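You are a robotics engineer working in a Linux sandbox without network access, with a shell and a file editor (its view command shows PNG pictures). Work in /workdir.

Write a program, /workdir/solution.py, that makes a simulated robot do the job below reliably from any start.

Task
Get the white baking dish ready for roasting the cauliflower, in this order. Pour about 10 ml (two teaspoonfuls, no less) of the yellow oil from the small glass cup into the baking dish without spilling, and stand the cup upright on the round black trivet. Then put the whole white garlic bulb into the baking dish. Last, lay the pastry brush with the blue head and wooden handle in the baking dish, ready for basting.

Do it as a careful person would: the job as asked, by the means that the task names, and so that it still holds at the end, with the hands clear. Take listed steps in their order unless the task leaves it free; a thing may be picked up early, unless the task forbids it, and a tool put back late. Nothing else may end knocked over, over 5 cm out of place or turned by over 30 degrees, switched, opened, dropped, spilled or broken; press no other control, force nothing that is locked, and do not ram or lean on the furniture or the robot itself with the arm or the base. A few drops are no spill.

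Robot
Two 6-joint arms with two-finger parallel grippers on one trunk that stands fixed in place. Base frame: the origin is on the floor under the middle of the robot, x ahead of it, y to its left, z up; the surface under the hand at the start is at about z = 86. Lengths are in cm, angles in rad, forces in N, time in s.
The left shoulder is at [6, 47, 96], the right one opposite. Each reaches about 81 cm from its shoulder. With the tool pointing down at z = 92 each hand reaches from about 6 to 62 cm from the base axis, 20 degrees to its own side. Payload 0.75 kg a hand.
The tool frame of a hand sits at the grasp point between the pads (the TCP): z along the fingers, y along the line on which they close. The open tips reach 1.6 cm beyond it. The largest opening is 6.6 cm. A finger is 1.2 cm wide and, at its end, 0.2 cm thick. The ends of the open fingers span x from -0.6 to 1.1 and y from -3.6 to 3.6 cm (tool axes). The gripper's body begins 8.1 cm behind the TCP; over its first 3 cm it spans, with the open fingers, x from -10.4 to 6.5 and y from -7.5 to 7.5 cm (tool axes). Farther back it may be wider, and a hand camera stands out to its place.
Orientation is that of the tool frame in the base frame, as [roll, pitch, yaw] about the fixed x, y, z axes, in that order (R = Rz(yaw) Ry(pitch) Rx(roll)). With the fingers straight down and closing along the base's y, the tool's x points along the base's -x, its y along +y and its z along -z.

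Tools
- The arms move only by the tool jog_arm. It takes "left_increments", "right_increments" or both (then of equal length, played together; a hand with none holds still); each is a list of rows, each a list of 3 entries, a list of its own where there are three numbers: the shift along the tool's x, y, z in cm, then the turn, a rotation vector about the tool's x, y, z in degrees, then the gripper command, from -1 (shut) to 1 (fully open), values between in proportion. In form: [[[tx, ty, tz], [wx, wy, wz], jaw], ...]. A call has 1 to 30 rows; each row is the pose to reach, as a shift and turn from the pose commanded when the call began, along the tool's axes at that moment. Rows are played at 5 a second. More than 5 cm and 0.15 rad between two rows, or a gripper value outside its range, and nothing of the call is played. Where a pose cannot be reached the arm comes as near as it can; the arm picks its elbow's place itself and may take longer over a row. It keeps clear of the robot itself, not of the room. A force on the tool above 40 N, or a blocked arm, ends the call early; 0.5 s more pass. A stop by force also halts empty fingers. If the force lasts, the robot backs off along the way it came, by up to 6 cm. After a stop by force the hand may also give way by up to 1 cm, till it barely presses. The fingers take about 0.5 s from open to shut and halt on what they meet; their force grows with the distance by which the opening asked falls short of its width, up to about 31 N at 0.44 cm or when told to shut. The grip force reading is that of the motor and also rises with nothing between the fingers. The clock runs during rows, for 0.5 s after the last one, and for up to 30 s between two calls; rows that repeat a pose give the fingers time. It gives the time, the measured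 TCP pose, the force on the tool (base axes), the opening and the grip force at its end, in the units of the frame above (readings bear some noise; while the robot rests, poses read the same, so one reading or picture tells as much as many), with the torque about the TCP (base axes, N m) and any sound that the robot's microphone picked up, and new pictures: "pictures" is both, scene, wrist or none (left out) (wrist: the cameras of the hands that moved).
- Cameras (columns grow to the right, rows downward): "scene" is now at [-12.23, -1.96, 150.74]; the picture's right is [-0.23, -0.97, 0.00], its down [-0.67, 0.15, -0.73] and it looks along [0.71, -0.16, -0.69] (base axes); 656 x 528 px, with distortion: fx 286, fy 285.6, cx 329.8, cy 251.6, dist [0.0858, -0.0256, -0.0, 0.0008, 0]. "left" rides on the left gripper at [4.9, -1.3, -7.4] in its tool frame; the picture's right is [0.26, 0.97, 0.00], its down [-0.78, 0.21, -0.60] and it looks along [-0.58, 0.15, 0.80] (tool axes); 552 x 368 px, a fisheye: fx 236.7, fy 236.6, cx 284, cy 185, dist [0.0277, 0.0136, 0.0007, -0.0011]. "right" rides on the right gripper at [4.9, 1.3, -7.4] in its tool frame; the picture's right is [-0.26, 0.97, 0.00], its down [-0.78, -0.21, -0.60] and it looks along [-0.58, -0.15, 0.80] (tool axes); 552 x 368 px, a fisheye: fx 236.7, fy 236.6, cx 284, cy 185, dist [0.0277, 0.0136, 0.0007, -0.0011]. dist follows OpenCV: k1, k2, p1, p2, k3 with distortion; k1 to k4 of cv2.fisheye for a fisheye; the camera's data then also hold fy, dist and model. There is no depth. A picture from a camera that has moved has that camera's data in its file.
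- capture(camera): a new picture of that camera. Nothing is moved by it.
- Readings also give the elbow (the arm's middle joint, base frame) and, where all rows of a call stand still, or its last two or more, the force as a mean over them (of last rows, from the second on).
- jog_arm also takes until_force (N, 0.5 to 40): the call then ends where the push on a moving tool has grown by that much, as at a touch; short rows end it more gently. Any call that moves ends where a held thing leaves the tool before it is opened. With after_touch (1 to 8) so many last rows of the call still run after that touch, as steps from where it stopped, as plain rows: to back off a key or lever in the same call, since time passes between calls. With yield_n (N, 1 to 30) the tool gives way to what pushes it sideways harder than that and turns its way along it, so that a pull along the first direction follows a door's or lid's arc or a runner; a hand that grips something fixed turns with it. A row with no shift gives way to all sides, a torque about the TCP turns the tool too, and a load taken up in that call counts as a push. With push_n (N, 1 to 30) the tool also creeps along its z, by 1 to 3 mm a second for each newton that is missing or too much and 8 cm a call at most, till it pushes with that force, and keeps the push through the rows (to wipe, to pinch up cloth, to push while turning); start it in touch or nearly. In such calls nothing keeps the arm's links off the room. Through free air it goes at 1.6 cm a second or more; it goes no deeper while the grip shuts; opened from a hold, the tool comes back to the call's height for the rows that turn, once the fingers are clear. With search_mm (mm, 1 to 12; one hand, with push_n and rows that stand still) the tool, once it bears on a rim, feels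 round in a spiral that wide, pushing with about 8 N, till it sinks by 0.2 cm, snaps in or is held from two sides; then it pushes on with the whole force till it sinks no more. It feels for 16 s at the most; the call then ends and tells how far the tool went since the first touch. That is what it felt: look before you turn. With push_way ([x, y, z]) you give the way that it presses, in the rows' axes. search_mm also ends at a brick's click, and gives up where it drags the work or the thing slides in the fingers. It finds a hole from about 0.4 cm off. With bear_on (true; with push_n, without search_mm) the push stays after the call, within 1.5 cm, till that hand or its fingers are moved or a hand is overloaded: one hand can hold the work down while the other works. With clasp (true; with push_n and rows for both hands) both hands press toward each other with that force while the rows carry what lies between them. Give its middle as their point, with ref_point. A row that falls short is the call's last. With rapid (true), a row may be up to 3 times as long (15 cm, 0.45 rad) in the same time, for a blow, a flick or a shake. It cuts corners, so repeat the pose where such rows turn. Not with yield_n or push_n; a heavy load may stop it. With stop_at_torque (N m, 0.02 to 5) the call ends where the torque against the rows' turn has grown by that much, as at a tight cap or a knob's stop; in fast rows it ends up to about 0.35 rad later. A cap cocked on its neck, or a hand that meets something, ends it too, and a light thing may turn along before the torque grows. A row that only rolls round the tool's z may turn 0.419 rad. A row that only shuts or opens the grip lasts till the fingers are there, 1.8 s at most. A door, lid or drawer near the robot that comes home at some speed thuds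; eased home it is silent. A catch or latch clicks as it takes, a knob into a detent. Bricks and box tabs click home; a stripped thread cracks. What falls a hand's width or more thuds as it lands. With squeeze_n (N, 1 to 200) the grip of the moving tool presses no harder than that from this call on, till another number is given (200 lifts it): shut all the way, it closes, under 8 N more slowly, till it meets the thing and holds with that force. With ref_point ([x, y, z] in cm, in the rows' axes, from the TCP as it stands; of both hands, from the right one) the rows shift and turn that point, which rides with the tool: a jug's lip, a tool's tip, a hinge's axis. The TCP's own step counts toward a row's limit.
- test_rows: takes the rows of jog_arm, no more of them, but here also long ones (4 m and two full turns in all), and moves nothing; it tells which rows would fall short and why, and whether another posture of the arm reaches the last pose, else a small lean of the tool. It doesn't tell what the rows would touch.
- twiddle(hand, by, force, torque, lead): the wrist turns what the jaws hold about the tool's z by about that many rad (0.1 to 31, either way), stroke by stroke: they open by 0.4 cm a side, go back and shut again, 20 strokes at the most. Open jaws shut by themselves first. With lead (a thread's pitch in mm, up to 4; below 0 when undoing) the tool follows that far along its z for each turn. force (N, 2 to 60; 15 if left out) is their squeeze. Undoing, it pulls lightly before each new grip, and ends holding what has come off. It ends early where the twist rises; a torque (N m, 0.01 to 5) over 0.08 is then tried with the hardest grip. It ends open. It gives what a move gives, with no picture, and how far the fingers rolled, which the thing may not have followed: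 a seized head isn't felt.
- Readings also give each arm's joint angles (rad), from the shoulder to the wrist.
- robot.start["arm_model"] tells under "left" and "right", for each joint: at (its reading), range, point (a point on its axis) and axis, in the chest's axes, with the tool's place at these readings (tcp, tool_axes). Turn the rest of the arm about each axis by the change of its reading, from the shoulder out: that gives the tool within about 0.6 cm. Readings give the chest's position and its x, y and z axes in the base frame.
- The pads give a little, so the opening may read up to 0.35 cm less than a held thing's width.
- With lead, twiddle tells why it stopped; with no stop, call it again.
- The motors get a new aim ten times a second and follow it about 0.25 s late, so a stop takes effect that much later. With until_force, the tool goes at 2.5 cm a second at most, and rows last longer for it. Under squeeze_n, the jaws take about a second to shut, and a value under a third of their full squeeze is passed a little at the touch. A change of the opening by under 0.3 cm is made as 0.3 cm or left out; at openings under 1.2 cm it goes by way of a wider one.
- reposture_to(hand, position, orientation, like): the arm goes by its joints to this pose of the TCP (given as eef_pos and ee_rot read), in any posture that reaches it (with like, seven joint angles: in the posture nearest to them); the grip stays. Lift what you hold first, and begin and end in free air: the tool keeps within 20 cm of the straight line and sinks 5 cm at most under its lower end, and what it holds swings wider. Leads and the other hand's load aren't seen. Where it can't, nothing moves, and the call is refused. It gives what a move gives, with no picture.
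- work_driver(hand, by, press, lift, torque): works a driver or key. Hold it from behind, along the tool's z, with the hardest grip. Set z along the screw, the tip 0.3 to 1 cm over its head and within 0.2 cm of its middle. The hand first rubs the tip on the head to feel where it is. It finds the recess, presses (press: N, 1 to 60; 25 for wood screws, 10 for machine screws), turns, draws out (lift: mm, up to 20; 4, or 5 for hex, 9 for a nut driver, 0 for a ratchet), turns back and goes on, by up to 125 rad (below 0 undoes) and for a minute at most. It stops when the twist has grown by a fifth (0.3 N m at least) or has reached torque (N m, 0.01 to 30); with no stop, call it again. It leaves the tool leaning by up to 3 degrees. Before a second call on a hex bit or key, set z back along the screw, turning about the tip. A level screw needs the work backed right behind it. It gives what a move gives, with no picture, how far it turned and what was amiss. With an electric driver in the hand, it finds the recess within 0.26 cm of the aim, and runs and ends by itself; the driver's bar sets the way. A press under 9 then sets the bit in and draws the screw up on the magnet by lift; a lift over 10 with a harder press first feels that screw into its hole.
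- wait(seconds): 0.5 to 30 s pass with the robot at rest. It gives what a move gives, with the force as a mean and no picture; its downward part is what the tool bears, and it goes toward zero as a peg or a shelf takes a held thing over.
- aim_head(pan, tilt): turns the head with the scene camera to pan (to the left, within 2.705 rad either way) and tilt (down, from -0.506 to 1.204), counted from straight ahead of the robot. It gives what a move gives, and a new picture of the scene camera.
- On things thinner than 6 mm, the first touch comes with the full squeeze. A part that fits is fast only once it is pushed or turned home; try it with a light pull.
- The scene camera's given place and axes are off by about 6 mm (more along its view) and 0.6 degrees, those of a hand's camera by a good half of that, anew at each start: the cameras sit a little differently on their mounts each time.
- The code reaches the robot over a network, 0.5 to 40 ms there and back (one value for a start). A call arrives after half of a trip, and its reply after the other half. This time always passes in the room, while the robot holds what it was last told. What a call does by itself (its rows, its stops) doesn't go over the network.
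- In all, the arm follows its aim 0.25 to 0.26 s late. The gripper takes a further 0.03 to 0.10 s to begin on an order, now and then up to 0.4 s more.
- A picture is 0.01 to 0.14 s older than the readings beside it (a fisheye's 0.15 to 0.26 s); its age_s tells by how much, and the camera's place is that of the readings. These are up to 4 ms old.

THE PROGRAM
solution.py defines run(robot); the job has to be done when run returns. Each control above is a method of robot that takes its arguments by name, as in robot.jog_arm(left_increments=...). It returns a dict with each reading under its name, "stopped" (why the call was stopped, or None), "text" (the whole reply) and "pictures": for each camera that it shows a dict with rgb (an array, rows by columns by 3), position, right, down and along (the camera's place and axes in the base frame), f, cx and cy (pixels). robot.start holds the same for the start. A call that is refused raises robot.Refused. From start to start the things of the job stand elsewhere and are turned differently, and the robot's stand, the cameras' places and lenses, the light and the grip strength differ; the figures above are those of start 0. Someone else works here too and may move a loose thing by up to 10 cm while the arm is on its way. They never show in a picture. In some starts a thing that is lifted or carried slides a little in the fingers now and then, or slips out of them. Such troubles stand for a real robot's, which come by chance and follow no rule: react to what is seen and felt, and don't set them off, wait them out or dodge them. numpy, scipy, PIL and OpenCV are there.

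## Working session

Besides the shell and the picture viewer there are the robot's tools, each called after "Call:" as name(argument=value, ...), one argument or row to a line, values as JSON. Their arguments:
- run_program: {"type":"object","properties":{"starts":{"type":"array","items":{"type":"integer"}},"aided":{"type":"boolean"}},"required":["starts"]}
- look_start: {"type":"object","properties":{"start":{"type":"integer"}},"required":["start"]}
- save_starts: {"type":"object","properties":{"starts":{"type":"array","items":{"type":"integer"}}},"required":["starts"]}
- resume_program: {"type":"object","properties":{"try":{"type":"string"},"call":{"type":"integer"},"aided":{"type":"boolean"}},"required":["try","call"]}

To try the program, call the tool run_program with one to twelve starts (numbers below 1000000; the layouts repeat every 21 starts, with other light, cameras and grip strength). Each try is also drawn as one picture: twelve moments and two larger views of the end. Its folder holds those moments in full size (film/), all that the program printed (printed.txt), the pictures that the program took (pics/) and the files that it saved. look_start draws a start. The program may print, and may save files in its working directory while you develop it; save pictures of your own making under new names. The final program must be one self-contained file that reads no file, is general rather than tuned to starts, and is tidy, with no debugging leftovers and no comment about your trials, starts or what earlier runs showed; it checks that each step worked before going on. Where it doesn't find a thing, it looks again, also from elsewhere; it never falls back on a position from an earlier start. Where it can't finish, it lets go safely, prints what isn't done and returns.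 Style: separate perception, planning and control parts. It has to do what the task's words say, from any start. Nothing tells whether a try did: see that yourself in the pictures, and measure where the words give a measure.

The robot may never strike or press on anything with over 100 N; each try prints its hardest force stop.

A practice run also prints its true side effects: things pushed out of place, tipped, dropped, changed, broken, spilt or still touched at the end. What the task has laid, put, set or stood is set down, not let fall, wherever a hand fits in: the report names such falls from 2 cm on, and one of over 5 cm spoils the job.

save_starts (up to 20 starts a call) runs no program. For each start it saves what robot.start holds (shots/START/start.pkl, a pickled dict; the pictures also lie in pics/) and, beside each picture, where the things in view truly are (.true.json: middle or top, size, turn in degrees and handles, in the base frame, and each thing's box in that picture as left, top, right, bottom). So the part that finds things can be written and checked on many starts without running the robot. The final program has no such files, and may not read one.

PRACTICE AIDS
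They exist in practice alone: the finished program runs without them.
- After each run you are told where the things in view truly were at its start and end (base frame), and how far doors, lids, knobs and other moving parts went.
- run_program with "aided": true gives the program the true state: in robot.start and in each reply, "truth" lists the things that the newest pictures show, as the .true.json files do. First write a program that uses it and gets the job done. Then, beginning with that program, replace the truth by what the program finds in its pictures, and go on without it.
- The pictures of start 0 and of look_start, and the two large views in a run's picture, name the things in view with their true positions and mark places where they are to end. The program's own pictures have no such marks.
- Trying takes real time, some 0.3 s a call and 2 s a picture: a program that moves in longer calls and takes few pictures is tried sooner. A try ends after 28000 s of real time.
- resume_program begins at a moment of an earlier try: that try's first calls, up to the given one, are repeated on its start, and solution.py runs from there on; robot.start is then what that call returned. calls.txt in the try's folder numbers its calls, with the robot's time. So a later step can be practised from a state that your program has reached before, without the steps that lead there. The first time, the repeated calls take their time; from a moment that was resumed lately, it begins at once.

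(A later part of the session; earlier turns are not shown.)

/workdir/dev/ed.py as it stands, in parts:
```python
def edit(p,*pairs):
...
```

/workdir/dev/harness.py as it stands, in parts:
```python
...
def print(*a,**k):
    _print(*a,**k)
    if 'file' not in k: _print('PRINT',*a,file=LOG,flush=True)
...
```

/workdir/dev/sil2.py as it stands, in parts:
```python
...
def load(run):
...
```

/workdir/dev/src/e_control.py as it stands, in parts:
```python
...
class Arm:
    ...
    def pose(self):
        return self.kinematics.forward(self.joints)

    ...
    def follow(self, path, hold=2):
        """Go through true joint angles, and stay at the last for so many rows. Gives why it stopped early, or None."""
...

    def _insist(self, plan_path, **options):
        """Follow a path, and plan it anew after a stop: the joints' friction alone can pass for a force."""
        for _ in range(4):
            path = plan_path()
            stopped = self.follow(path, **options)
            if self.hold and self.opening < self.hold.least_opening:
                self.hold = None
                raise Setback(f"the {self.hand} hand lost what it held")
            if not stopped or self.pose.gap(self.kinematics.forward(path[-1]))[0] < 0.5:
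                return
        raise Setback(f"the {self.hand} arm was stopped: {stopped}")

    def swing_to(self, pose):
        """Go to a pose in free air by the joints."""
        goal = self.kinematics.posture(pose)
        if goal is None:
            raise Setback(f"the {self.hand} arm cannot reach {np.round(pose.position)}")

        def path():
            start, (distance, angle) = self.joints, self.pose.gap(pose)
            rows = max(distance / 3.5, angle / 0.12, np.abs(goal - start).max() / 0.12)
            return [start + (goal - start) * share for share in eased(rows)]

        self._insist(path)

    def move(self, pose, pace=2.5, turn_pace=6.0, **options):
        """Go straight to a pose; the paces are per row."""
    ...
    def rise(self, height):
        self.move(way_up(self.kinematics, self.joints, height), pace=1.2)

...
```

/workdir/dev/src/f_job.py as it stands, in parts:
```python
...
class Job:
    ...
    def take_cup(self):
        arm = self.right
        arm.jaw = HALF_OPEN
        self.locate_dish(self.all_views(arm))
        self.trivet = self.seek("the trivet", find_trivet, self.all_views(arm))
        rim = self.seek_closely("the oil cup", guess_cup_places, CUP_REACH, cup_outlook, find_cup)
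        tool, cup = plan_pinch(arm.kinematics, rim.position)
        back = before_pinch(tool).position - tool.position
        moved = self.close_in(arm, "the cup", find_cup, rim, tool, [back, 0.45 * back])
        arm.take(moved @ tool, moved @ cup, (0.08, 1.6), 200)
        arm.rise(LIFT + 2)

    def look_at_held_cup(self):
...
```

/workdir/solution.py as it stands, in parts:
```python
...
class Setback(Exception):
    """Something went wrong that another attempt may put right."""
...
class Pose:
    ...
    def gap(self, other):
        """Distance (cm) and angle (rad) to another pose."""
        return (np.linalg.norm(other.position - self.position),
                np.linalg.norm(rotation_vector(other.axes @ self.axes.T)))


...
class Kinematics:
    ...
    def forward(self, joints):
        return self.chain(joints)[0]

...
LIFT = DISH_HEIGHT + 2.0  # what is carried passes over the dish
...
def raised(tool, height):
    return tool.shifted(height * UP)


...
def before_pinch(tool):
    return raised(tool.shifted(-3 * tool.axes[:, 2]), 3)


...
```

```bash
cd /workdir/dev; grep -n "def take_cup" -A16 src_039/f_job.py; cat t7.py; cat ed.py; cat mk.py; ls runs ../runs 2>/dev/null | tail -20
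```

```text
165:    def take_cup(self):
166-        arm = self.right
167-        arm.jaw = HALF_OPEN
168-        self.locate_dish(self.all_views(arm))
169-        self.trivet = self.seek("the trivet", find_trivet, self.all_views(arm))
170-        rim = self.seek_closely("the oil cup", guess_cup_places, CUP_REACH, cup_outlook, find_cup)
171-        tool, cup = plan_pinch(arm.kinematics, rim.position)
172-        back = before_pinch(tool).position - tool.position
173-        moved = self.close_in(arm, "the cup", find_cup, rim, tool, [back, 0.45 * back])
174-        arm.take(moved @ cup, (0.08, 1.6), 200)
175-        arm.move(raised(before_pinch(moved @ tool), LIFT - 3), pace=1.0)
176-
177-    def look_at_held_cup(self):
178-        """Measure how the cup hangs in the fingers, and give that pose."""
179-        arm = self.right
180-        rim = find_held_cup(self.link.look("right"), arm.pose @ arm.hold.held)
181-        if rim is not None:
from lib import *
st=pickle.load(open('/workdir/runs/039_start2009/rec.pkl','rb'))[4]; k=Kinematics(st,'right')
for d in (62,66,70,72,74,75,76,77,78):
    rim=k.shoulder*[1,1,0]+d*heading(15)+[0,0,90.3]
    tool,cup=plan_pinch(k,rim); q=k.posture(tool); old=raised(before_pinch(tool),LIFT-3)
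    print(d,q[2].round(2),'old',old.position-tool.position,[(h,(way_up(k,q,h).position-tool.position).round(1),k.posture(way_up(k,q,h))[2].round(2)) for h in (6,9)])
def edit(p,*pairs):
    p='/workdir/dev/src/'+p; s=open(p).read()
    for a,b in pairs:
        if isinstance(a,tuple):
            i=s.index(a[0]); j=s.index(a[1],i) if a[1] else len(s); s=s[:i]+b+s[j:]
        else:
            assert s.count(a)==1,(p,a,s.count(a)); s=s.replace(a,b)
    open(p,'w').write(s)
import sys,glob
src=''.join(open(f).read() for f in sorted(glob.glob('/workdir/dev/src/*.py')))
if len(sys.argv)>1: src+=open('/workdir/dev/harness.py').read()+''.join(open('/workdir/dev/'+f).read() for f in sys.argv[1:])
open('/workdir/solution.py','w').write(src)
039_start2011
039_start2012
040_start1013
040_start2003
040_start2005
040_start2011
041_start2005
041_start2011
042_start2009
042_start2013
042_start2014
042_start2015
042_start2016
042_start2017
042_start2030
042_start2034
042_start2051
042_start2055
042_start2072
042_start2076
```

```bash
cd /workdir; d=$(ls -d runs/042_* | head -1); ls runs | grep 042; cat dev/harness.py | head -120
```

```text
042_start2009
042_start2013
042_start2014
042_start2015
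042_start2016
042_start2017
042_start2030
042_start2034
042_start2051
042_start2055
042_start2072
042_start2076

# ---- development harness (not part of the final program)
import pickle, time, sys
LOG=open('log.txt','w')
np.set_printoptions(precision=2,suppress=True,linewidth=220)
def say(*a): print(*a,file=LOG,flush=True)
TRUTH={}
class Recorder:
    def __init__(s,robot):
        s._r=robot; s.start=robot.start; s.Refused=robot.Refused; s.f=open('rec.pkl','wb'); s.n=0; s.tag=''; s.last=robot.start
        s.put('start',{},robot.start)
    def put(s,name,kw,rep):
        f=sys._getframe(2); st=[]
        while f: st.append(f.f_code.co_name); f=f.f_back
        tag='cal' if 'calibrate' in st else s.tag or '/'.join(x for x in st[::-1] if x in vars(Job) and x not in ('persist','scene'))
        TRUTH.update({t['name']:t for t in rep.get('truth',[])})
        pickle.dump((s.n,name,tag,{k:v for k,v in kw.items() if 'increments' not in k},rep),s.f); s.f.flush()
    def __getattr__(s,name):
        def f(**kw):
            rep=getattr(s._r,name)(**kw); s.n+=1; s.last=rep; s.put(name,kw,rep)
            if rep.get('stopped'): say('STOPPED',s.n,rep['stopped'])
            if 'sound' in rep.get('text','').lower() or 'thud' in rep.get('text','').lower(): say('SOUND',s.n,[l for l in rep['text'].split('\n') if 'sound' in l.lower() or 'thud' in l.lower()])
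            return rep
        return f
def truth(rep,name):
    for t in rep.get('truth',[]):
        if t['name']==name: return t
MOVES=open('moves.pkl','wb')
_follow=Arm.follow
def follow(s,path,*a,**kw):
    b=s.joints; r=_follow(s,path,*a,**kw); g=s.kinematics.forward(path[-1]); p=s.pose; L=s.link.readings; h=s.hand
    say(f"#{s.link.robot.n} t{L['time_s']} {h[0]}",g.position.round(1),'err',(p.position-g.position).round(1),np.degrees(rotation_vector(p.axes@g.axes.T)).round(),'q',s.joints[2:].round(1),'w',s.opening,r or '')
    pickle.dump((h,b,s.joints,path[-1],s.link.joint_readings(h)-s.command,s.sense,s.jaw),MOVES); MOVES.flush()
    return r
Arm.follow=follow
def show(v):
    if isinstance(v,Pose): return f"{v.position} yaw {bearing(v.axes[:,0]):.0f} tilt {math.degrees(math.acos(np.clip(v.axes[2,2],-1,1))):.1f}"
    if isinstance(v,(tuple,list)): return '('+', '.join(show(x) for x in v[:3])+')'
    return f'{v:.2f}' if isinstance(v,float) else str(v)
FINDS=open('finds.pkl','wb'); QUAL=[]
_climb=climb
def climb(*a,**k):
    r=_climb(*a,**k); QUAL.append(r[1]); return r
def logged(name,thing):
    if name not in globals(): return
    f=globals()[name]
    def g(*a,**k):
        QUAL.clear(); t0=time.time(); r=f(*a,**k); t=TRUTH.get(thing)
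        cams=a[0] if isinstance(a[0],list) else [a[0]]
        say('   ',name,'w' if cams[0].fisheye else 's',show(r),f'q{max(QUAL,default=0):.2f} {time.time()-t0:.1f}s','| true',t and (t['centre'],t.get('yaw'),t.get('tilt')),'cup '+show(a[2]) if name=='measure_puddle' else '')
        pickle.dump((name,REC.n,[c.pose.position for c in cams],[c.pose.axes for c in cams],[(x.position,x.axes) if isinstance(x,Pose) else x for x in a[1:]],(r.position,r.axes) if isinstance(r,Pose) else r),FINDS); FINDS.flush()
        return r
    globals()[name]=g
for _n,_t in dict(find_dish='baking dish',find_trivet='trivet',find_cup='glass oil cup',find_held_cup='glass oil cup',measure_puddle='glass oil cup',find_garlic='garlic bulb',find_brush='pastry brush',find_garlic_in_dish='garlic bulb',find_brush_in_dish='pastry brush',dish_has_moved='baking dish').items(): logged(_n,_t)
_take=Arm.take
def take(s,*a):
    try: _take(s,*a)
    finally: say('    take',s.opening,s.link.readings[s.hand+'_grip_force'])
Arm.take=take
_fit=Calibration.fit
def fit(s,v):
    t=time.time(); r=_fit(s,v); say('cal',r,round(time.time()-t),np.degrees(s.values[:6]),np.degrees(s.values[12:18])); np.save('cal.npy',s.values); return r
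Calibration.fit=fit
_print=print
def print(*a,**k):
    _print(*a,**k)
    if 'file' not in k: _print('PRINT',*a,file=LOG,flush=True)
_run=run
def run(robot):
    global REC
    REC=Recorder(robot); (globals().get('experiment') or _run)(REC)
```

```bash
cd /workdir; grep -n "take " -A26 runs/042_start2030/log.txt | sed -n 1,75p | cut -c1-190
```

```text
29:    take 0.54 28.7
30-STOPPED 46 stopped in row 4 (right hand): the force on the tool passed its limit at 40 N (the readings are from after the stop); the commanded pose is now the measured one
31-#46 t82.0 r [ 72.3 -27.5  99.3] err [ 5.7  1.6 -8.3] [ 0. -1. -0.] q [ 0.6  0.2  0.6 -0.5] w 0.54 stopped in row 4 (right hand): the force on the tool passed its limit at 40 N (the readin
32-STOPPED 47 stopped in row 4 (right hand): the force on the tool passed its limit at 40 N (the readings are from after the stop); the commanded pose is now the measured one
33-#47 t83.2 r [ 72.3 -27.5  99.3] err [ 5.7  1.6 -7.1] [ 0. -2. -0.] q [ 0.6  0.2  0.6 -0.5] w 0.54 stopped in row 4 (right hand): the force on the tool passed its limit at 40 N (the readin
34-STOPPED 48 stopped in row 4 (right hand): the force on the tool passed its limit at 40 N (the readings are from after the stop); the commanded pose is now the measured one
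35-#48 t84.4 r [ 72.3 -27.5  99.3] err [ 5.7  1.6 -5.8] [ 1. -3. -0.] q [ 0.6  0.2  0.6 -0.5] w 0.41 stopped in row 4 (right hand): the force on the tool passed its limit at 40 N (the readin
36-STOPPED 49 stopped in row 3 (right hand): the force on the tool passed its limit at 40 N (the readings are from after the stop); the commanded pose is now the measured one
37-#49 t85.4 r [ 72.3 -27.5  99.3] err [ 5.3  1.4 -5.6] [ 1. -3. -0.] q [ 0.7  0.2  0.5 -0.5] w 0.41 stopped in row 3 (right hand): the force on the tool passed its limit at 40 N (the readin
38-PRINT Setback: the right arm was stopped: stopped in row 3 (right hand): the force on the tool passed its limit at 40 N (the readings are from after the stop); the commanded pose is now t
39-#50 t87.6 r [ 77.6 -26.1  97.3] err [ 0.2  0.2 -0.2] [ 0. -0.  0.] q [ 0.3  0.2  0.8 -0.4] w 0.41 
40-STOPPED 51 stopped in row 3 (right hand): the force on the tool passed its limit at 40 N (the readings are from after the stop); the commanded pose is now the measured one
41-#51 t88.6 r [ 72.3 -27.5  97.3] err [ 5.2  1.3 -1.3] [ 0.  0. -0.] q [ 0.5  0.2  0.7 -0.4] w 0.41 stopped in row 3 (right hand): the force on the tool passed its limit at 40 N (the readin
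42-STOPPED 52 stopped in row 3 (right hand): the force on the tool passed its limit at 40 N (the readings are from after the stop); the commanded pose is now the measured one
43-#52 t89.7 r [ 72.3 -27.5  97.3] err [4.7 1.1 0.1] [ 0. -1. -0.] q [ 0.6  0.2  0.7 -0.4] w 0.41 stopped in row 3 (right hand): the force on the tool passed its limit at 40 N (the readings 
44-STOPPED 53 stopped in row 3 (right hand): the force on the tool passed its limit at 40 N (the readings are from after the stop); the commanded pose is now the measured one
45-#53 t90.7 r [ 72.3 -27.5  97.3] err [4.3 1.  0.4] [ 1. -2. -1.] q [ 0.7  0.2  0.6 -0.5] w 0.41 stopped in row 3 (right hand): the force on the tool passed its limit at 40 N (the readings 
46-#54 t92.6 r [ 72.3 -27.5  97.3] err [ 0.4 -0.1  0.8] [ 0. -2. -0.] q [ 1.1  0.3  0.5 -0.5] w 0.41 
47-#55 t96.5 r [ 78.  -25.8  89.8] err [ 0.2 -0.2  1.3] [ 0. -1. -0.] q [ 0.6  0.2  0.6 -0.5] w 0.41 
48-STOPPED 57 stopped in row 3 (right hand): the force on the tool passed its limit at 40 N (the readings are from after the stop); the commanded pose is now the measured one
49-#57 t100.0 r [ 72.5 -27.5  99. ] err [ 5.5  1.7 -6.3] [ 0. -1.  0.] q [ 0.6  0.2  0.6 -0.5] w 3.81 stopped in row 3 (right hand): the force on the tool passed its limit at 40 N (the readi
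50-STOPPED 58 stopped in row 3 (right hand): the force on the tool passed its limit at 40 N (the readings are from after the stop); the commanded pose is now the measured one
51-#58 t101.1 r [ 72.5 -27.5  99. ] err [ 5.1  1.6 -4.8] [ 0. -2.  0.] q [ 0.7  0.2  0.5 -0.5] w 3.81 stopped in row 3 (right hand): the force on the tool passed its limit at 40 N (the readi
52-STOPPED 59 stopped in row 4 (right hand): the force on the tool passed its limit at 40 N (the readings are from after the stop); the commanded pose is now the measured one
53-#59 t102.2 r [ 72.5 -27.5  99. ] err [ 4.7  1.3 -3.1] [ 0. -2.  0.] q [ 0.7  0.2  0.5 -0.5] w 3.81 stopped in row 4 (right hand): the force on the tool passed its limit at 40 N (the readi
54-#60 t104.6 r [ 72.5 -27.5  99. ] err [0.1 0.1 0.3] [ 0. -1. -0.] q [ 1.1  0.2  0.5 -0.5] w 3.81 
55-#61 t108.9 r [ 32.3 -56.6 112. ] err [ 0.1  0.1 -0.6] [ 1. -1.  0.] q [ 1.7  0.   1.7 -0. ] w 3.81 
--
65:    take 0.59 29.2
66-#73 t126.1 r [ 73.7 -27.7  99.5] err [0.2 0.2 0.2] [ 0. -1.  0.] q [ 1.   0.3  0.5 -0.6] w 0.58 
67-    find_held_cup w [ 75.66 -30.55 100.29] yaw 30 tilt 8.9 q0.00 0.4s | true None 
68-#75 t132.6 r [37.9 -5.6 97.4] err [ 0.3  0.2 -0.2] [-0. -1.  0.] q [ 1.8  0.9  0.5 -1.4] w 0.58 
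69-    find_held_cup w [41.65 -6.29 97.55] yaw 78 tilt 0.7 q0.00 0.4s | true None 
70-#77 t134.6 r [38.  -5.3 97.5] err [ 0.3 -0.   0.1] [-0. -1.  0.] q [ 1.8  0.9  0.5 -1.4] w 0.58 
71-#78 t138.3 l [ 42.1  11.2 103.7] err [ 0.4 -0.1  0.2] [-0. -0.  1.] q [ 1.4  0.2  1.1 -0.5] w 6.6 
72-    dish_has_moved s False q0.23 0.3s | true None 
73-    find_held_cup w [41.54 -6.29 97.81] yaw 78 tilt 0.9 q0.00 0.4s | true None 
74-#81 t141.4 r [39.5  0.4 97.7] err [-0.5 -0.5 -0.7] [-1.  0.  0.] q [ 1.5  0.9  0.7 -1.1] w 0.58 
75-#82 t143.3 r [39.8  0.3 94.5] err [-0.2 -0.1 -0.2] [-1. -0.  0.] q [ 1.5  1.   0.8 -1.1] w 0.58 
76-#83 t147.1 r [39.9  0.3 94.6] err [-0.  -0.  -0.1] [-0.  1. -0.] q [ 1.5  1.   0.8 -1.1] w 0.58 
77-    measure_puddle w 0.00 q0.00 0.1s | true None cup [43.04 -0.54 93.09] yaw 78 tilt 28.4
78-    measure_puddle s 0.00 q0.01 0.2s | true None cup [43.04 -0.54 93.09] yaw 78 tilt 28.4
79-    measure_puddle w 0.00 q0.00 0.2s | true None cup [43.04 -0.54 93.09] yaw 78 tilt 28.4
80-#87 t151.3 r [40.1  0.2 94.8] err [-0.  -0.  -0.1] [ 0. -0. -0.] q [ 1.4  1.1  0.9 -1.1] w 0.58 
81-    measure_puddle w 0.00 q0.00 0.2s | true None cup [43.2  -0.57 93.09] yaw 78 tilt 30.9
82-    measure_puddle s 0.00 q0.01 0.2s | true None cup [43.2  -0.57 93.09] yaw 78 tilt 30.9
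83-    measure_puddle w None q0.00 0.0s | true None cup [43.2  -0.57 93.09] yaw 78 tilt 30.9
84-#91 t155.5 r [40.3  0.2 94.9] err [-0.1 -0.1  0.1] [-0.  0.  0.] q [ 1.4  1.1  0.9 -1. ] w 0.58 
85-    measure_puddle w 0.00 q0.00 0.1s | true None cup [43.25 -0.63 93.24] yaw 78 tilt 34.0
86-    measure_puddle s 0.00 q0.00 0.2s | true None cup [43.25 -0.63 93.24] yaw 78 tilt 34.0
87-    measure_puddle w 0.00 q0.00 0.2s | true None cup [43.25 -0.63 93.24] yaw 78 tilt 34.0
88-#95 t159.8 r [40.5  0.2 95. ] err [-0.1  0.1  0. ] [ 0. -0.  0.] q [ 1.4  1.1  1.  -1. ] w 0.56 
89-    measure_puddle w 0.00 q0.00 0.1s | true None cup [43.37 -0.52 93.19] yaw 78 tilt 36.9
90-    measure_puddle s 0.00 q0.00 0.2s | true None cup [43.37 -0.52 93.19] yaw 78 tilt 36.9
91-    measure_puddle w 0.00 q0.00 0.1s | true None cup [43.37 -0.52 93.19] yaw 78 tilt 36.9
--
145:    take 5.36 17.4
146-#155 t245.3 r [ 35.  -36.6  95.8] err [ 0.2 -0.   0.3] [ 0. -0.  0.] q [ 2.2 -0.   1.  -0. ] w 5.36 
147-#156 t249.5 r [ 47.2 -11.6  96.4] err [ 0.4 -0.2  0.8] [-0. -1. -0.] q [ 1.1 -0.   1.3 -0. ] w 5.34 
148-#157 t250.8 r [ 47.2 -11.6  96.4] err [ 0.1 -0.1  0.3] [-0. -0. -0.] q [ 1.1 -0.   1.3  0. ] w 5.34 
149-    dish_has_moved s False q0.29 0.3s | true None 
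150-#159 t253.7 r [ 47.2 -11.6  90.4] err [ 0.  -0.1  0.4] [-0.  0.  0.] q [ 1.2 -0.   1.2 -0. ] w 5.34 
151-#160 t255.8 r [ 47.2 -11.6  89. ] err [ 0.  -0.1  0.1] [ 0. -0. -1.] q [ 1.3 -0.   1.1  0. ] w 5.34 
152-#162 t260.7 r [ 47.2 -11.6  97.4] err [-0.4  0.2  0.4] [ 0. -0.  0.] q [ 1.1 -0.   1.3  0. ] w 6.6 
153-#163 t265.0 r [ 32.3 -56.6 112. ] err [-0.2 -0.1 -0.8] [1. 0. 0.] q [ 1.7  0.   1.7 -0. ] w 6.6 
154-    find_dish s [43.65 -5.83 86.  ] yaw 89 tilt 0.0 q0.21 0.2s | true None 
155-    find_garlic_in_dish s [ 45.85 -12.03  86.6 ] q0.00 0.0s | true None 
156-    find_dish s [43.65 -5.92 86.  ] yaw 89 tilt 0.0 q0.21 0.2s | true None 
157-    find_brush s [37.64 20.74 86.  ] yaw -37 tilt 0.0 q0.58 0.1s | true None 
158-#168 t269.4 l [38.8 19.9 99.9] err [0.2 0.2 0.1] [ 1. -1.  1.] q [ 1.1 -0.   1.9  0.1] w 3.81 
159-#169 t271.3 l [38.8 19.9 93.9] err [ 0.3 -0.3  0.3] [-0. -1.  0.] q [1.3 0.  1.7 0. ] w 3.81 
160-    find_brush w [37.94 20.9  86.  ] yaw -38 tilt 0.0 q0.77 0.1s | true None 
161-#171 t273.6 l [39.1 20.  90.4] err [-0.2 -0.6  0.2] [-0. -0. -1.] q [1.3 0.  1.6 0. ] w 3.81 
162-#172 t274.9 l [39.1 20.  90.4] err [-0.2 -0.6 -0.1] [-0. -0. -1.] q [1.3 0.  1.6 0. ] w 3.81 
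163-#173 t276.3 l [39.1 20.  90.4] err [-0.1 -0.2  0.2] [-0. -0. -0.] q [1.3 0.  1.6 0. ] w 3.81 
```

```bash
cd /workdir/dev; python t7.py; grep -c STOPPED ../runs/03[6-9]_*/log.txt ../runs/042_*/log.txt | grep -v ':0'
```

```text
62 1.1 old [-1.1  -0.28 10.28] [(6, array([-0., -0.,  6.]), np.float64(0.96)), (9, array([-0., -0.,  9.]), np.float64(0.86))]
66 0.87 old [-1.24 -0.42 10.2 ] [(6, array([-2.9, -0.9,  6. ]), np.float64(0.99)), (9, array([-2.9, -0.9,  9. ]), np.float64(0.9))]
70 0.87 old [-1.68 -0.87  9.83] [(6, array([-2.9, -0.9,  6. ]), np.float64(1.02)), (9, array([-2.9, -0.9,  9. ]), np.float64(0.94))]
72 0.86 old [-1.92 -0.89  9.63] [(6, array([-2.9, -0.9,  6. ]), np.float64(1.02)), (9, array([-2.9, -0.9,  9. ]), np.float64(0.95))]
74 0.79 old [-2.07 -1.04  9.4 ] [(6, array([-2.9, -0.9,  6. ]), np.float64(0.98)), (9, array([-2.9, -0.9,  9. ]), np.float64(0.91))]
75 0.66 old [-2.07 -1.04  9.4 ] [(6, array([-2.9, -0.9,  6. ]), np.float64(0.89)), (9, array([-2.9, -0.9,  9. ]), np.float64(0.82))]
76 0.64 old [-2.19 -0.94  9.32] [(6, array([-2.9, -0.9,  6. ]), np.float64(0.88)), (9, array([-2.9, -0.9,  9. ]), np.float64(0.81))]
77 0.53 old [-2.24 -0.99  9.24] [(6, array([-5.7, -1.7,  6. ]), np.float64(1.08)), (9, array([-5.7, -1.7,  9. ]), np.float64(1.03))]
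78 0.43 old [-2.32 -1.07  9.07] [(6, array([-5.7, -1.7,  6. ]), np.float64(1.06)), (9, array([-5.7, -1.7,  9. ]), np.float64(1.01))]
../runs/036_start85/log.txt:1
../runs/037_start1001/log.txt:1
../runs/038_start1026/log.txt:1
../runs/039_start2008/log.txt:1
../runs/039_start2009/log.txt:2
../runs/039_start2012/log.txt:1
../runs/042_start2009/log.txt:7
../runs/042_start2030/log.txt:10
../runs/042_start2051/log.txt:10
../runs/042_start2072/log.txt:10
```

```bash
cd /workdir; for r in 036_start77 037_start1001 038_start1022 039_start2009 036_start85 038_start1026 039_start2008 039_start2012; do echo == $r; grep -n -m1 "take " -B4 -A3 runs/$r/log.txt | cut -c1-150; grep STOPPED -A1 runs/$r/log.txt | grep -v STOPPED| cut -c1-170; done
```

```text
== 036_start77
25-    find_cup w [ 79.94 -27.84  90.33] yaw 0 tilt 0.0 q0.68 0.0s | true None 
26-#42 t78.2 r [ 76.9 -26.2  92. ] err [0.  0.2 0. ] [ 0. -0.  0.] q [ 0.7  0.2  0.6 -0.5] w 3.82 
27-    find_cup w [ 79.92 -27.84  90.31] yaw 0 tilt 0.0 q0.61 0.0s | true None 
28-#44 t80.4 r [ 77.8 -25.8  89.8] err [ 0.  0. -0.] [ 0.  0. -0.] q [ 0.6  0.2  0.6 -0.5] w 3.82 
29:    take 0.54 33.1
30-#46 t85.9 r [ 75.6 -26.7  99.1] err [ 0.   0.1 -0.2] [-0.  0.  0.] q [ 0.7  0.2  0.7 -0.4] w 0.54 
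31-    find_held_cup w [ 77.27 -29.52  99.6 ] yaw 31 tilt 8.4 q0.00 0.4s | true None 
32-#48 t92.4 r [38.  -5.4 97.4] err [ 0.1 -0.3  0.3] [ 0. -1. -0.] q [ 1.8  0.7  0.5 -1.1] w 0.54 
== 037_start1001
30-#45 t83.9 r [ 76.9 -26.   92. ] err [-0.  -0.1  0.3] [ 0. -0. -0.] q [ 0.7  0.2  0.6 -0.5] w 3.78 
31-    find_cup w [ 79.92 -27.7   90.31] yaw 0 tilt 0.0 q0.66 0.2s | true None 
32-#47 t86.1 r [ 77.8 -25.6  89.8] err [-0.2  0.2  0.4] [-0. -0.  0.] q [ 0.6  0.2  0.6 -0.5] w 3.78 
33-#48 t87.4 r [ 77.8 -25.6  89.8] err [-0.2  0.3  0.2] [-0. -0.  0.] q [ 0.6  0.2  0.6 -0.5] w 3.78 
34:    take 0.55 28.9
35-#50 t93.2 r [ 75.6 -26.5  99.1] err [-0.4 -0.2  0.7] [ 0.  0. -0.] q [ 0.7  0.2  0.7 -0.4] w 0.31 
36-    find_held_cup w [ 77.41 -29.76  99.62] yaw 30 tilt 10.8 q0.00 0.6s | true None 
37-#52 t100.2 r [36.8 -3.  98.2] err [0.  0.  0.1] [-0. -1.  0.] q [ 1.7 -0.   0.5 -0.2] w 0.31 
#44 t82.6 r [ 76.9 -26.   92. ] err [ 0.2 -0.2  0.8] [ 0. -1. -0.] q [ 0.7  0.2  0.5 -0.5] w 3.78 stopped in row 4 (right hand): the force on the tool passed its limit at
== 038_start1022
26-#42 t84.5 r [ 77.  -26.3  91.9] err [-0.1  0.3 -0.1] [-0.  0.  0.] q [ 0.7  0.2  0.6 -0.5] w 3.81 
27-#43 t85.9 r [ 77.  -26.3  91.9] err [0.  0.1 0.1] [0. 0. 0.] q [ 0.7  0.2  0.6 -0.5] w 3.81 
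28-    find_cup w [ 80.07 -28.02  90.26] yaw 0 tilt 0.0 q0.60 0.1s | true None 
29-#45 t88.1 r [ 78.  -25.9  89.8] err [-0.2  0.2  0. ] [-0.  1. -0.] q [ 0.6  0.2  0.6 -0.5] w 3.81 
30:    take 0.58 31.1
31-#47 t93.8 r [ 75.8 -26.8  99.1] err [0.2 0.1 0. ] [0. 0. 0.] q [ 0.6  0.2  0.7 -0.5] w 0.54 
32-    find_held_cup w [ 77.74 -29.59  99.66] yaw 31 tilt 8.9 q0.00 0.8s | true None 
33-#49 t100.7 r [38.1 -5.5 97.4] err [ 0.1 -0.3  0.1] [-0. -1. -0.] q [ 1.8  0.6  0.5 -1.1] w 0.54 
== 039_start2009
31-STOPPED 47 stopped in row 4 (right hand): the force on the tool passed its limit at 40 N (the readings are from after the stop); the commanded pose
32-#47 t84.4 r [ 77.9 -26.   89.7] err [-0.  0.  0.] [-0.  0.  0.] q [ 0.6  0.2  0.6 -0.5] w 3.81 stopped in row 4 (right hand): the force on the tool
33-#48 t85.8 r [ 77.9 -26.   89.7] err [ 0.2 -0.   1.1] [ 0. -1. -0.] q [ 0.6  0.2  0.6 -0.5] w 3.81 
34-STOPPED 49 stopped in row 4 (right hand): the force on the tool passed its limit at 40 N (the readings are from after the stop); the commanded pose
35:    take 1.93 0.1
36-PRINT Setback: the right hand missed its grip.
37-PRINT Setback: the right arm cannot reach [ 78. -26.  99.].
38-PRINT Setback: the right arm cannot reach [ 78. -26.  99.].
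#47 t84.4 r [ 77.9 -26.   89.7] err [-0.  0.  0.] [-0.  0.  0.] q [ 0.6  0.2  0.6 -0.5] w 3.81 stopped in row 4 (right hand): the force on the tool passed its limit at 40
--
    take 1.93 0.1
== 036_start85
25-    find_cup w [ 75.51 -28.91  90.34] yaw 0 tilt 0.0 q0.69 0.1s | true None 
26-#42 t75.1 r [ 72.6 -26.5  92.2] err [-0.1  0.1 -0.1] [0. 0. 0.] q [ 0.9  0.3  0.7 -0.7] w 3.81 
27-    find_cup w [ 75.46 -28.93  90.35] yaw 0 tilt 0.0 q0.68 0.1s | true None 
28-#44 t77.3 r [ 73.4 -26.   89.9] err [ 0.  -0.1  0. ] [ 0.  0. -0.] q [ 0.8  0.3  0.6 -0.7] w 3.81 
29:    take 0.51 23.0
30-#46 t82.7 r [ 71.6 -27.1  99.5] err [-0.2 -0.  -0.3] [0. 1. 0.] q [ 0.8  0.3  0.8 -0.6] w 0.51 
31-    find_held_cup w [ 73.42 -29.76  99.81] yaw 40 tilt 3.7 q0.00 0.4s | true None 
32-#48 t89.2 r [33.  -6.6 97.4] err [0.1 0.  0. ] [ 0. -0. -0.] q [ 1.9  0.6  0.5 -1.1] w 0.48 
#152 t240.6 l [42.4 19.6 95.2] err [ 0.  -0.   0.4] [ 0. -0.  0.] q [1.1 0.1 1.8 0.4] w 0.0 stopped in row 10 (left hand): the held thing left the tool; the commanded pos
== 038_start1026
25-    find_cup w [ 79.36 -23.37  90.04] yaw 0 tilt 0.0 q0.66 0.2s | true None 
26-#42 t81.2 r [ 76.3 -21.9  91.7] err [-0.1 -0.  -0.1] [-0.  0.  0.] q [ 0.7  0.3  0.5 -0.5] w 3.8 
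27-    find_cup w [ 79.39 -23.37  90.05] yaw 0 tilt 0.0 q0.51 0.3s | true None 
28-#44 t83.4 r [ 77.3 -21.4  89.6] err [ 0.1 -0.1  0. ] [-0.  0. -0.] q [ 0.5  0.2  0.6 -0.5] w 3.8 
29:    take 0.55 33.4
30-#46 t89.1 r [ 75.1 -22.5  98.8] err [0.1 0.3 0.4] [-0. -1.  0.] q [ 0.6  0.2  0.6 -0.5] w 0.52 
31-    find_held_cup w [ 76.28 -25.59  99.83] yaw 34 tilt 12.1 q0.00 2.4s | true None 
32-#48 t96.1 r [ 32.9 -10.   97.2] err [ 0.1 -0.3 -0.2] [-0. -1. -0.] q [ 2.1  0.7  0.5 -1.2] w 0.51 
#152 t254.5 l [50.5 28.5 95.4] err [-0.1  0.  -3.6] [ 0.  0. -0.] q [ 1.7  0.6  1.  -1.4] w 0.0 stopped in row 5 (left hand): the held thing left the tool; the commanded 
== 039_start2008
26-#42 t80.0 r [ 71.5 -20.1  92. ] err [-0.1  0.3  0.2] [ 0.  0. -0.] q [ 0.9  0.3  0.6 -0.6] w 3.8 
27-#43 t81.3 r [ 71.5 -20.1  92. ] err [0.1 0.2 0.1] [ 0. -0.  0.] q [ 0.9  0.3  0.5 -0.6] w 3.8 
28-    find_cup w [ 74.56 -21.9   90.26] yaw 0 tilt 0.0 q0.67 0.0s | true None 
29-#45 t83.5 r [ 72.3 -19.5  89.8] err [ 0.1 -0.1  0.1] [ 0.  0. -0.] q [ 0.8  0.3  0.5 -0.6] w 3.8 
30:    take 0.53 32.7
31-#47 t89.2 r [ 70.3 -20.7  99.2] err [-0.1 -0.1 -0.1] [-0.  1.  0.] q [ 0.9  0.2  0.7 -0.5] w 0.49 
32-    find_held_cup w [ 72.35 -23.57  99.37] yaw 40 tilt 3.0 q0.00 0.4s | true None 
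33-#49 t95.7 r [32.7 -1.8 97.5] err [ 0.3 -0.1  0.3] [ 0. -1.  0.] q [ 1.8  0.6  0.5 -1.1] w 0.49 
#152 t250.0 l [47.4 22.3 95. ] err [ 0.   0.1 -1. ] [-0. -0.  0.] q [1.3 0.  1.4 0.3] w 0.0 stopped in row 7 (left hand): the held thing left the tool; the commanded pose
== 039_start2012
25-    find_cup w [ 69.43 -21.97  90.29] yaw 0 tilt 0.0 q0.70 0.1s | true None 
26-#42 t81.4 r [ 66.3 -19.7  92.3] err [ 0.1 -0.1 -0. ] [-0. -0.  0.] q [ 0.8  0.1  0.9 -0.5] w 3.8 
27-    find_cup w [ 69.4  -21.98  90.3 ] yaw 0 tilt 0.0 q0.61 0.1s | true None 
28-#44 t83.7 r [ 66.9 -19.4  89.8] err [-0.  -0.1  0. ] [-0. -0.  0.] q [ 0.8  0.1  0.9 -0.5] w 3.8 
29:    take 0.35 32.2
30-#46 t89.4 r [ 65.5 -20.2  99.9] err [-0.1  0.4 -0.3] [0. 0. 0.] q [ 0.7  0.1  1.1 -0.5] w 0.33 
31-    find_held_cup w [ 67.99 -22.26 100.04] yaw 47 tilt 0.5 q0.00 0.5s | true None 
32-#48 t95.9 r [30.6 -0.2 97.4] err [ 0.  -0.4 -0.7] [-1.  1. -0.] q [ 1.6 -0.1  0.7 -0.2] w 0.33 
#152 t250.9 l [36.7 24.9 95.1] err [-0.   0.1 -2.6] [-0. -1.  0.] q [1.9 0.  1.1 0.7] w 0.0 stopped in row 6 (left hand): the held thing left the tool; the commanded pose
```

```bash
cd /workdir/dev; cat lib.py | head -60; cat > t8.py <<'E'
from lib import *
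import sys
for r in sys.argv[1:]:
    print('==',r)
    f=open(f'/workdir/runs/{r}/rec.pkl','rb')
    while True:
        try: n,name,tag,kw,rep=pickle.load(f)
        except EOFError: break
        if name=='jog_arm' and 36<n<78 and rep['right_joint angles'][3]<1.2:
            print(n,np.round(rep['right_eef_pos'],1),np.round(rep['right_joint angles'],2),np.round(rep['right_contact_force']),np.round(rep['right_torque'],2),bool(rep['stopped']))
E
python t8.py 042_start2030 038_start1022
```

```text
import glob,pickle,sys,time,json,os
for _f in sorted(glob.glob('/workdir/dev/src/*.py')): exec(compile(open(_f).read(),_f,'exec'))
np.set_printoptions(precision=2,suppress=True,linewidth=200)
def records(run,name='rec.pkl'):
    f=open(f'/workdir/runs/{run}/{name}','rb'); out=[]
    while True:
        try: out.append(pickle.load(f))
        except (EOFError,pickle.UnpicklingError): return out
def truth(rep,name):
    for t in rep.get('truth',[]):
        if t['name']==name: return t
def viewof(rep,name):
    return name,Camera(rep['pictures'][name]),None if name=='scene' else np.array(rep[name+'_joint angles'])[JOINTS]
def tile(ims,cols,out='v.png'):
    ims=[np.clip(i if i.ndim==3 else np.dstack([i]*3),0,255).astype(np.uint8) for i in ims]
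    h=max(i.shape[0] for i in ims);w=max(i.shape[1] for i in ims)
    ims=[cv2.copyMakeBorder(i,0,h-i.shape[0],0,w-i.shape[1],0) for i in ims]
    while len(ims)%cols: ims.append(np.zeros_like(ims[0]))
    cv2.imwrite(out,np.vstack([np.hstack(ims[i:i+cols]) for i in range(0,len(ims),cols)])[...,::-1])
def survey(run):
    """calibrated views of a run: list of (tag,name,camera,truths,call)"""
    R=records(run); st=R[0][4]; K={h:Kinematics(st,h) for h in ('right','left')}; cal=Calibration(K)
    caps=[];last={}
    for n,name,tag,kw,rep in R:
        last={**last,**rep}
        if name=='capture': caps.append((n,tag,kw['camera'],last))
    f=f'/workdir/runs/{run}/cal.npy'
    if os.path.exists(f): cal.values=np.load(f)
    else:
        print(run,cal.fit([viewof(rep,c) for n,tag,c,rep in caps if tag=='cal'])); np.save(f,cal.values)
    out=[];T={}
    for n,tag,c,rep in caps:
        v=viewof(rep,c); v[1].pose=cal.true_pose(*v); T={**T,**{t['name']:t for t in rep.get('truth',[])}}
        if c!='scene': v[1].tool=K[c].forward(v[2]+cal.joint_offsets(c))
        out.append((tag,c,v[1],T,n))
    return out
def runs(pat): return sorted((os.path.basename(d) for d in glob.glob('/workdir/runs/'+pat)),key=lambda r:(r[:3],int(r.split('start')[1])))
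def finds(run):
    return records(run,'finds.pkl')
def dots(im,c,pts,col=(255,0,0),s=1):
    for u in c.project(pts): cv2.circle(im,(int(u[0]*s),int(u[1]*s)),1,col,-1)
def label(im,t): cv2.putText(im,str(t),(5,22),0,0.7,(255,0,0),2); return im
== 042_start2030
38 [ 68.5 -31.3  98.9] [ 0.26  0.68  0.    0.89 -0.04  0.99 -0.01] [-25.  -7.  -4.] [0.02 0.38 0.01] False
40 [ 75.2 -26.7  94.1] [ 0.26  0.89  0.    0.8   0.19  0.58 -0.51] [-28.  -7.   1.] [-0.2   0.35  0.04] False
42 [ 76.6 -26.4  91.4] [ 0.26  1.    0.    0.66  0.17  0.62 -0.5 ] [-14.  -3.   2.] [-0.16  0.33  0.1 ] False
44 [ 77.4 -26.1  89.1] [ 0.26  1.09  0.    0.56  0.16  0.64 -0.49] [-30.  -8.   2.] [-0.05  0.5   0.08] False
45 [ 77.5 -26.   89.2] [ 0.26  1.09  0.    0.56  0.17  0.62 -0.49] [-17.  -4.   2.] [-0.1  -0.02 -0.03] False
46 [ 77.5 -26.1  90.6] [ 0.26  1.06  0.    0.59  0.17  0.61 -0.49] [-34.  -8.  -1.] [ 0.13 -0.24 -0.03] True
47 [ 77.5 -26.   91.8] [ 0.26  1.04  0.    0.6   0.17  0.61 -0.49] [-35.  -8.  -2.] [ 0.17 -0.41 -0.04] True
48 [ 77.4 -26.   92.9] [ 0.26  1.02  0.    0.62  0.18  0.59 -0.5 ] [-33.  -8.  -3.] [ 0.22 -0.38 -0.05] True
49 [ 77.  -26.1  93.1] [ 0.26  0.98  0.    0.68  0.19  0.56 -0.51] [-34.  -8.  -3.] [ 0.23 -0.43 -0.07] True
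50 [ 77.3 -26.2  96.5] [ 0.26  1.1   0.    0.3   0.13  0.87 -0.42] [9. 2. 2.] [-0.17  0.46  0.06] False
51 [ 77.  -26.4  95.6] [ 0.26  1.03  0.    0.48  0.13  0.77 -0.44] [-32.  -8.  -5.] [ 0.16 -0.35 -0.03] True
52 [ 76.4 -26.6  96.9] [ 0.26  0.95  0.    0.61  0.14  0.7  -0.45] [-32.  -8.  -5.] [ 0.2  -0.32 -0.04] True
53 [ 76.  -26.7  97.2] [ 0.26  0.9   0.    0.7   0.15  0.64 -0.47] [-34.  -8.  -5.] [ 0.07 -0.36 -0.05] True
54 [ 72.  -27.7  97.5] [ 0.26  0.69  0.    1.06  0.22  0.5  -0.55] [30.  7. -1.] [-0.13  0.48  0.13] False
55 [ 77.7 -26.   90.5] [ 0.26  1.07  0.    0.57  0.17  0.61 -0.49] [-34. -10.  -1.] [ 0.18 -0.37 -0.08] False
56 [ 77.8 -25.9  90.7] [ 0.26  1.08  0.    0.55  0.16  0.62 -0.48] [-34. -10.  -1.] [ 0.19 -0.41 -0.07] False
57 [ 77.4 -25.9  92.1] [ 0.26  1.03  0.    0.61  0.17  0.6  -0.49] [-26.  -6.   1.] [-0.12  0.19  0.05] True
58 [ 77.  -26.   93.6] [ 0.26  0.98  0.    0.66  0.18  0.58 -0.5 ] [-30.  -7.  -0.] [-0.14  0.19  0.04] True
59 [ 76.7 -26.3  95.3] [ 0.26  0.93  0.    0.71  0.18  0.57 -0.52] [-32.  -8.  -3.] [ 0.17 -0.39 -0.05] True
60 [ 72.  -27.4  98.7] [ 0.26  0.68  0.    1.06  0.21  0.5  -0.54] [27.  7. -2.] [ 0.04 -0.03 -0.05] False
65 [ 69.5 -31.2  98.6] [ 0.26  0.75  0.    0.77 -0.05  1.06  0.  ] [-26.  -8.  -4.] [-0.04  0.52 -0.04] False
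67 [ 76.4 -26.9  93.7] [ 0.24  0.92  0.    0.78  0.27  0.52 -0.59] [-23.  -4.   1.] [-0.13  0.39  0.15] False
69 [ 77.8 -26.6  91. ] [ 0.24  1.04  0.    0.64  0.26  0.55 -0.58] [-32.  -7.   1.] [ 0.07 -0.27 -0.06] False
71 [ 78.9 -26.3  89.2] [ 0.24  1.15  0.    0.48  0.24  0.59 -0.56] [-31.  -6.   4.] [-0.03  0.24  0.04] False
72 [ 79.  -26.2  89.3] [ 0.25  1.16  0.    0.45  0.22  0.6  -0.53] [-28.  -6.   3.] [ 0.09 -0.11 -0.03] False
73 [ 73.4 -27.5  99.2] [ 0.24  0.72  0.    1.    0.28  0.49 -0.61] [28.  6. -3.] [ 0.18 -0.35 -0.12] False
== 038_start1022
38 [ 68.4 -30.3  98.5] [ 0.27  0.7   0.    0.87 -0.04  1.   -0.01] [-20.  -6.  -2.] [-0.19  0.51 -0.01] False
40 [ 75.1 -26.1  93.9] [ 0.27  0.9   0.    0.79  0.18  0.6  -0.5 ] [-28.  -6.   1.] [-0.18  0.38  0.09] False
42 [ 76.3 -25.9  91.2] [ 0.26  1.    0.    0.69  0.18  0.6  -0.5 ] [-29.  -8.   2.] [-0.21  0.48  0.11] False
43 [ 76.4 -26.1  91.3] [ 0.26  1.    0.    0.68  0.18  0.6  -0.51] [-28.  -6.   1.] [-0.1   0.07 -0.02] False
45 [ 77.2 -25.7  89.1] [ 0.27  1.09  0.    0.57  0.15  0.63 -0.48] [-33.  -9.   1.] [ 0.14 -0.34 -0.06] False
46 [ 77.2 -25.7  89.1] [ 0.27  1.1   0.    0.55  0.15  0.64 -0.48] [-14.  -4.   4.] [-0.18  0.22 -0.03] False
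47 [ 75.4 -26.7  98.3] [ 0.26  0.9   0.    0.63  0.14  0.75 -0.46] [23.  6. -4.] [ 0.21 -0.31 -0.03] False
```

```bash
cd /workdir/dev; cp -r src src_042; python - <<'E'
from ed import edit
edit('f_job.py',("        arm.rise(LIFT + 2)\n","        arm.move(raised(before_pinch(moved @ tool), LIFT - 3), pace=1.0)\n"))
edit('e_control.py',(("    def _insist(","    def swing_to("),'''    def _insist(self, plan_path, **options):
        """Follow a path. The joints' friction alone can pass for a force, so go on after stops that gained ground."""
        remaining, stalls = math.inf, 0
        while stalls < 3:
            path = plan_path()
            stopped = self.follow(path, **options)
            if self.hold and self.opening < self.hold.least_opening:
                self.hold = None
                raise Setback(f"the {self.hand} hand lost what it held")
            before, remaining = remaining, self.pose.gap(self.kinematics.forward(path[-1]))[0]
            if not stopped or remaining < 0.5:
                return
            stalls += remaining > before - 0.3
        raise Setback(f"the {self.hand} arm was stopped: {stopped}")

'''))
E
python mk.py x_none.py; python -c "
import ast;ast.parse(open('/workdir/solution.py').read())"; python -c "
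print([(s,s%21) for s in (2093,2114,2135,2156,2097,2118,2139,2160)])"
```

```text
[(2093, 14), (2114, 14), (2135, 14), (2156, 14), (2097, 18), (2118, 18), (2139, 18), (2160, 18)]
```

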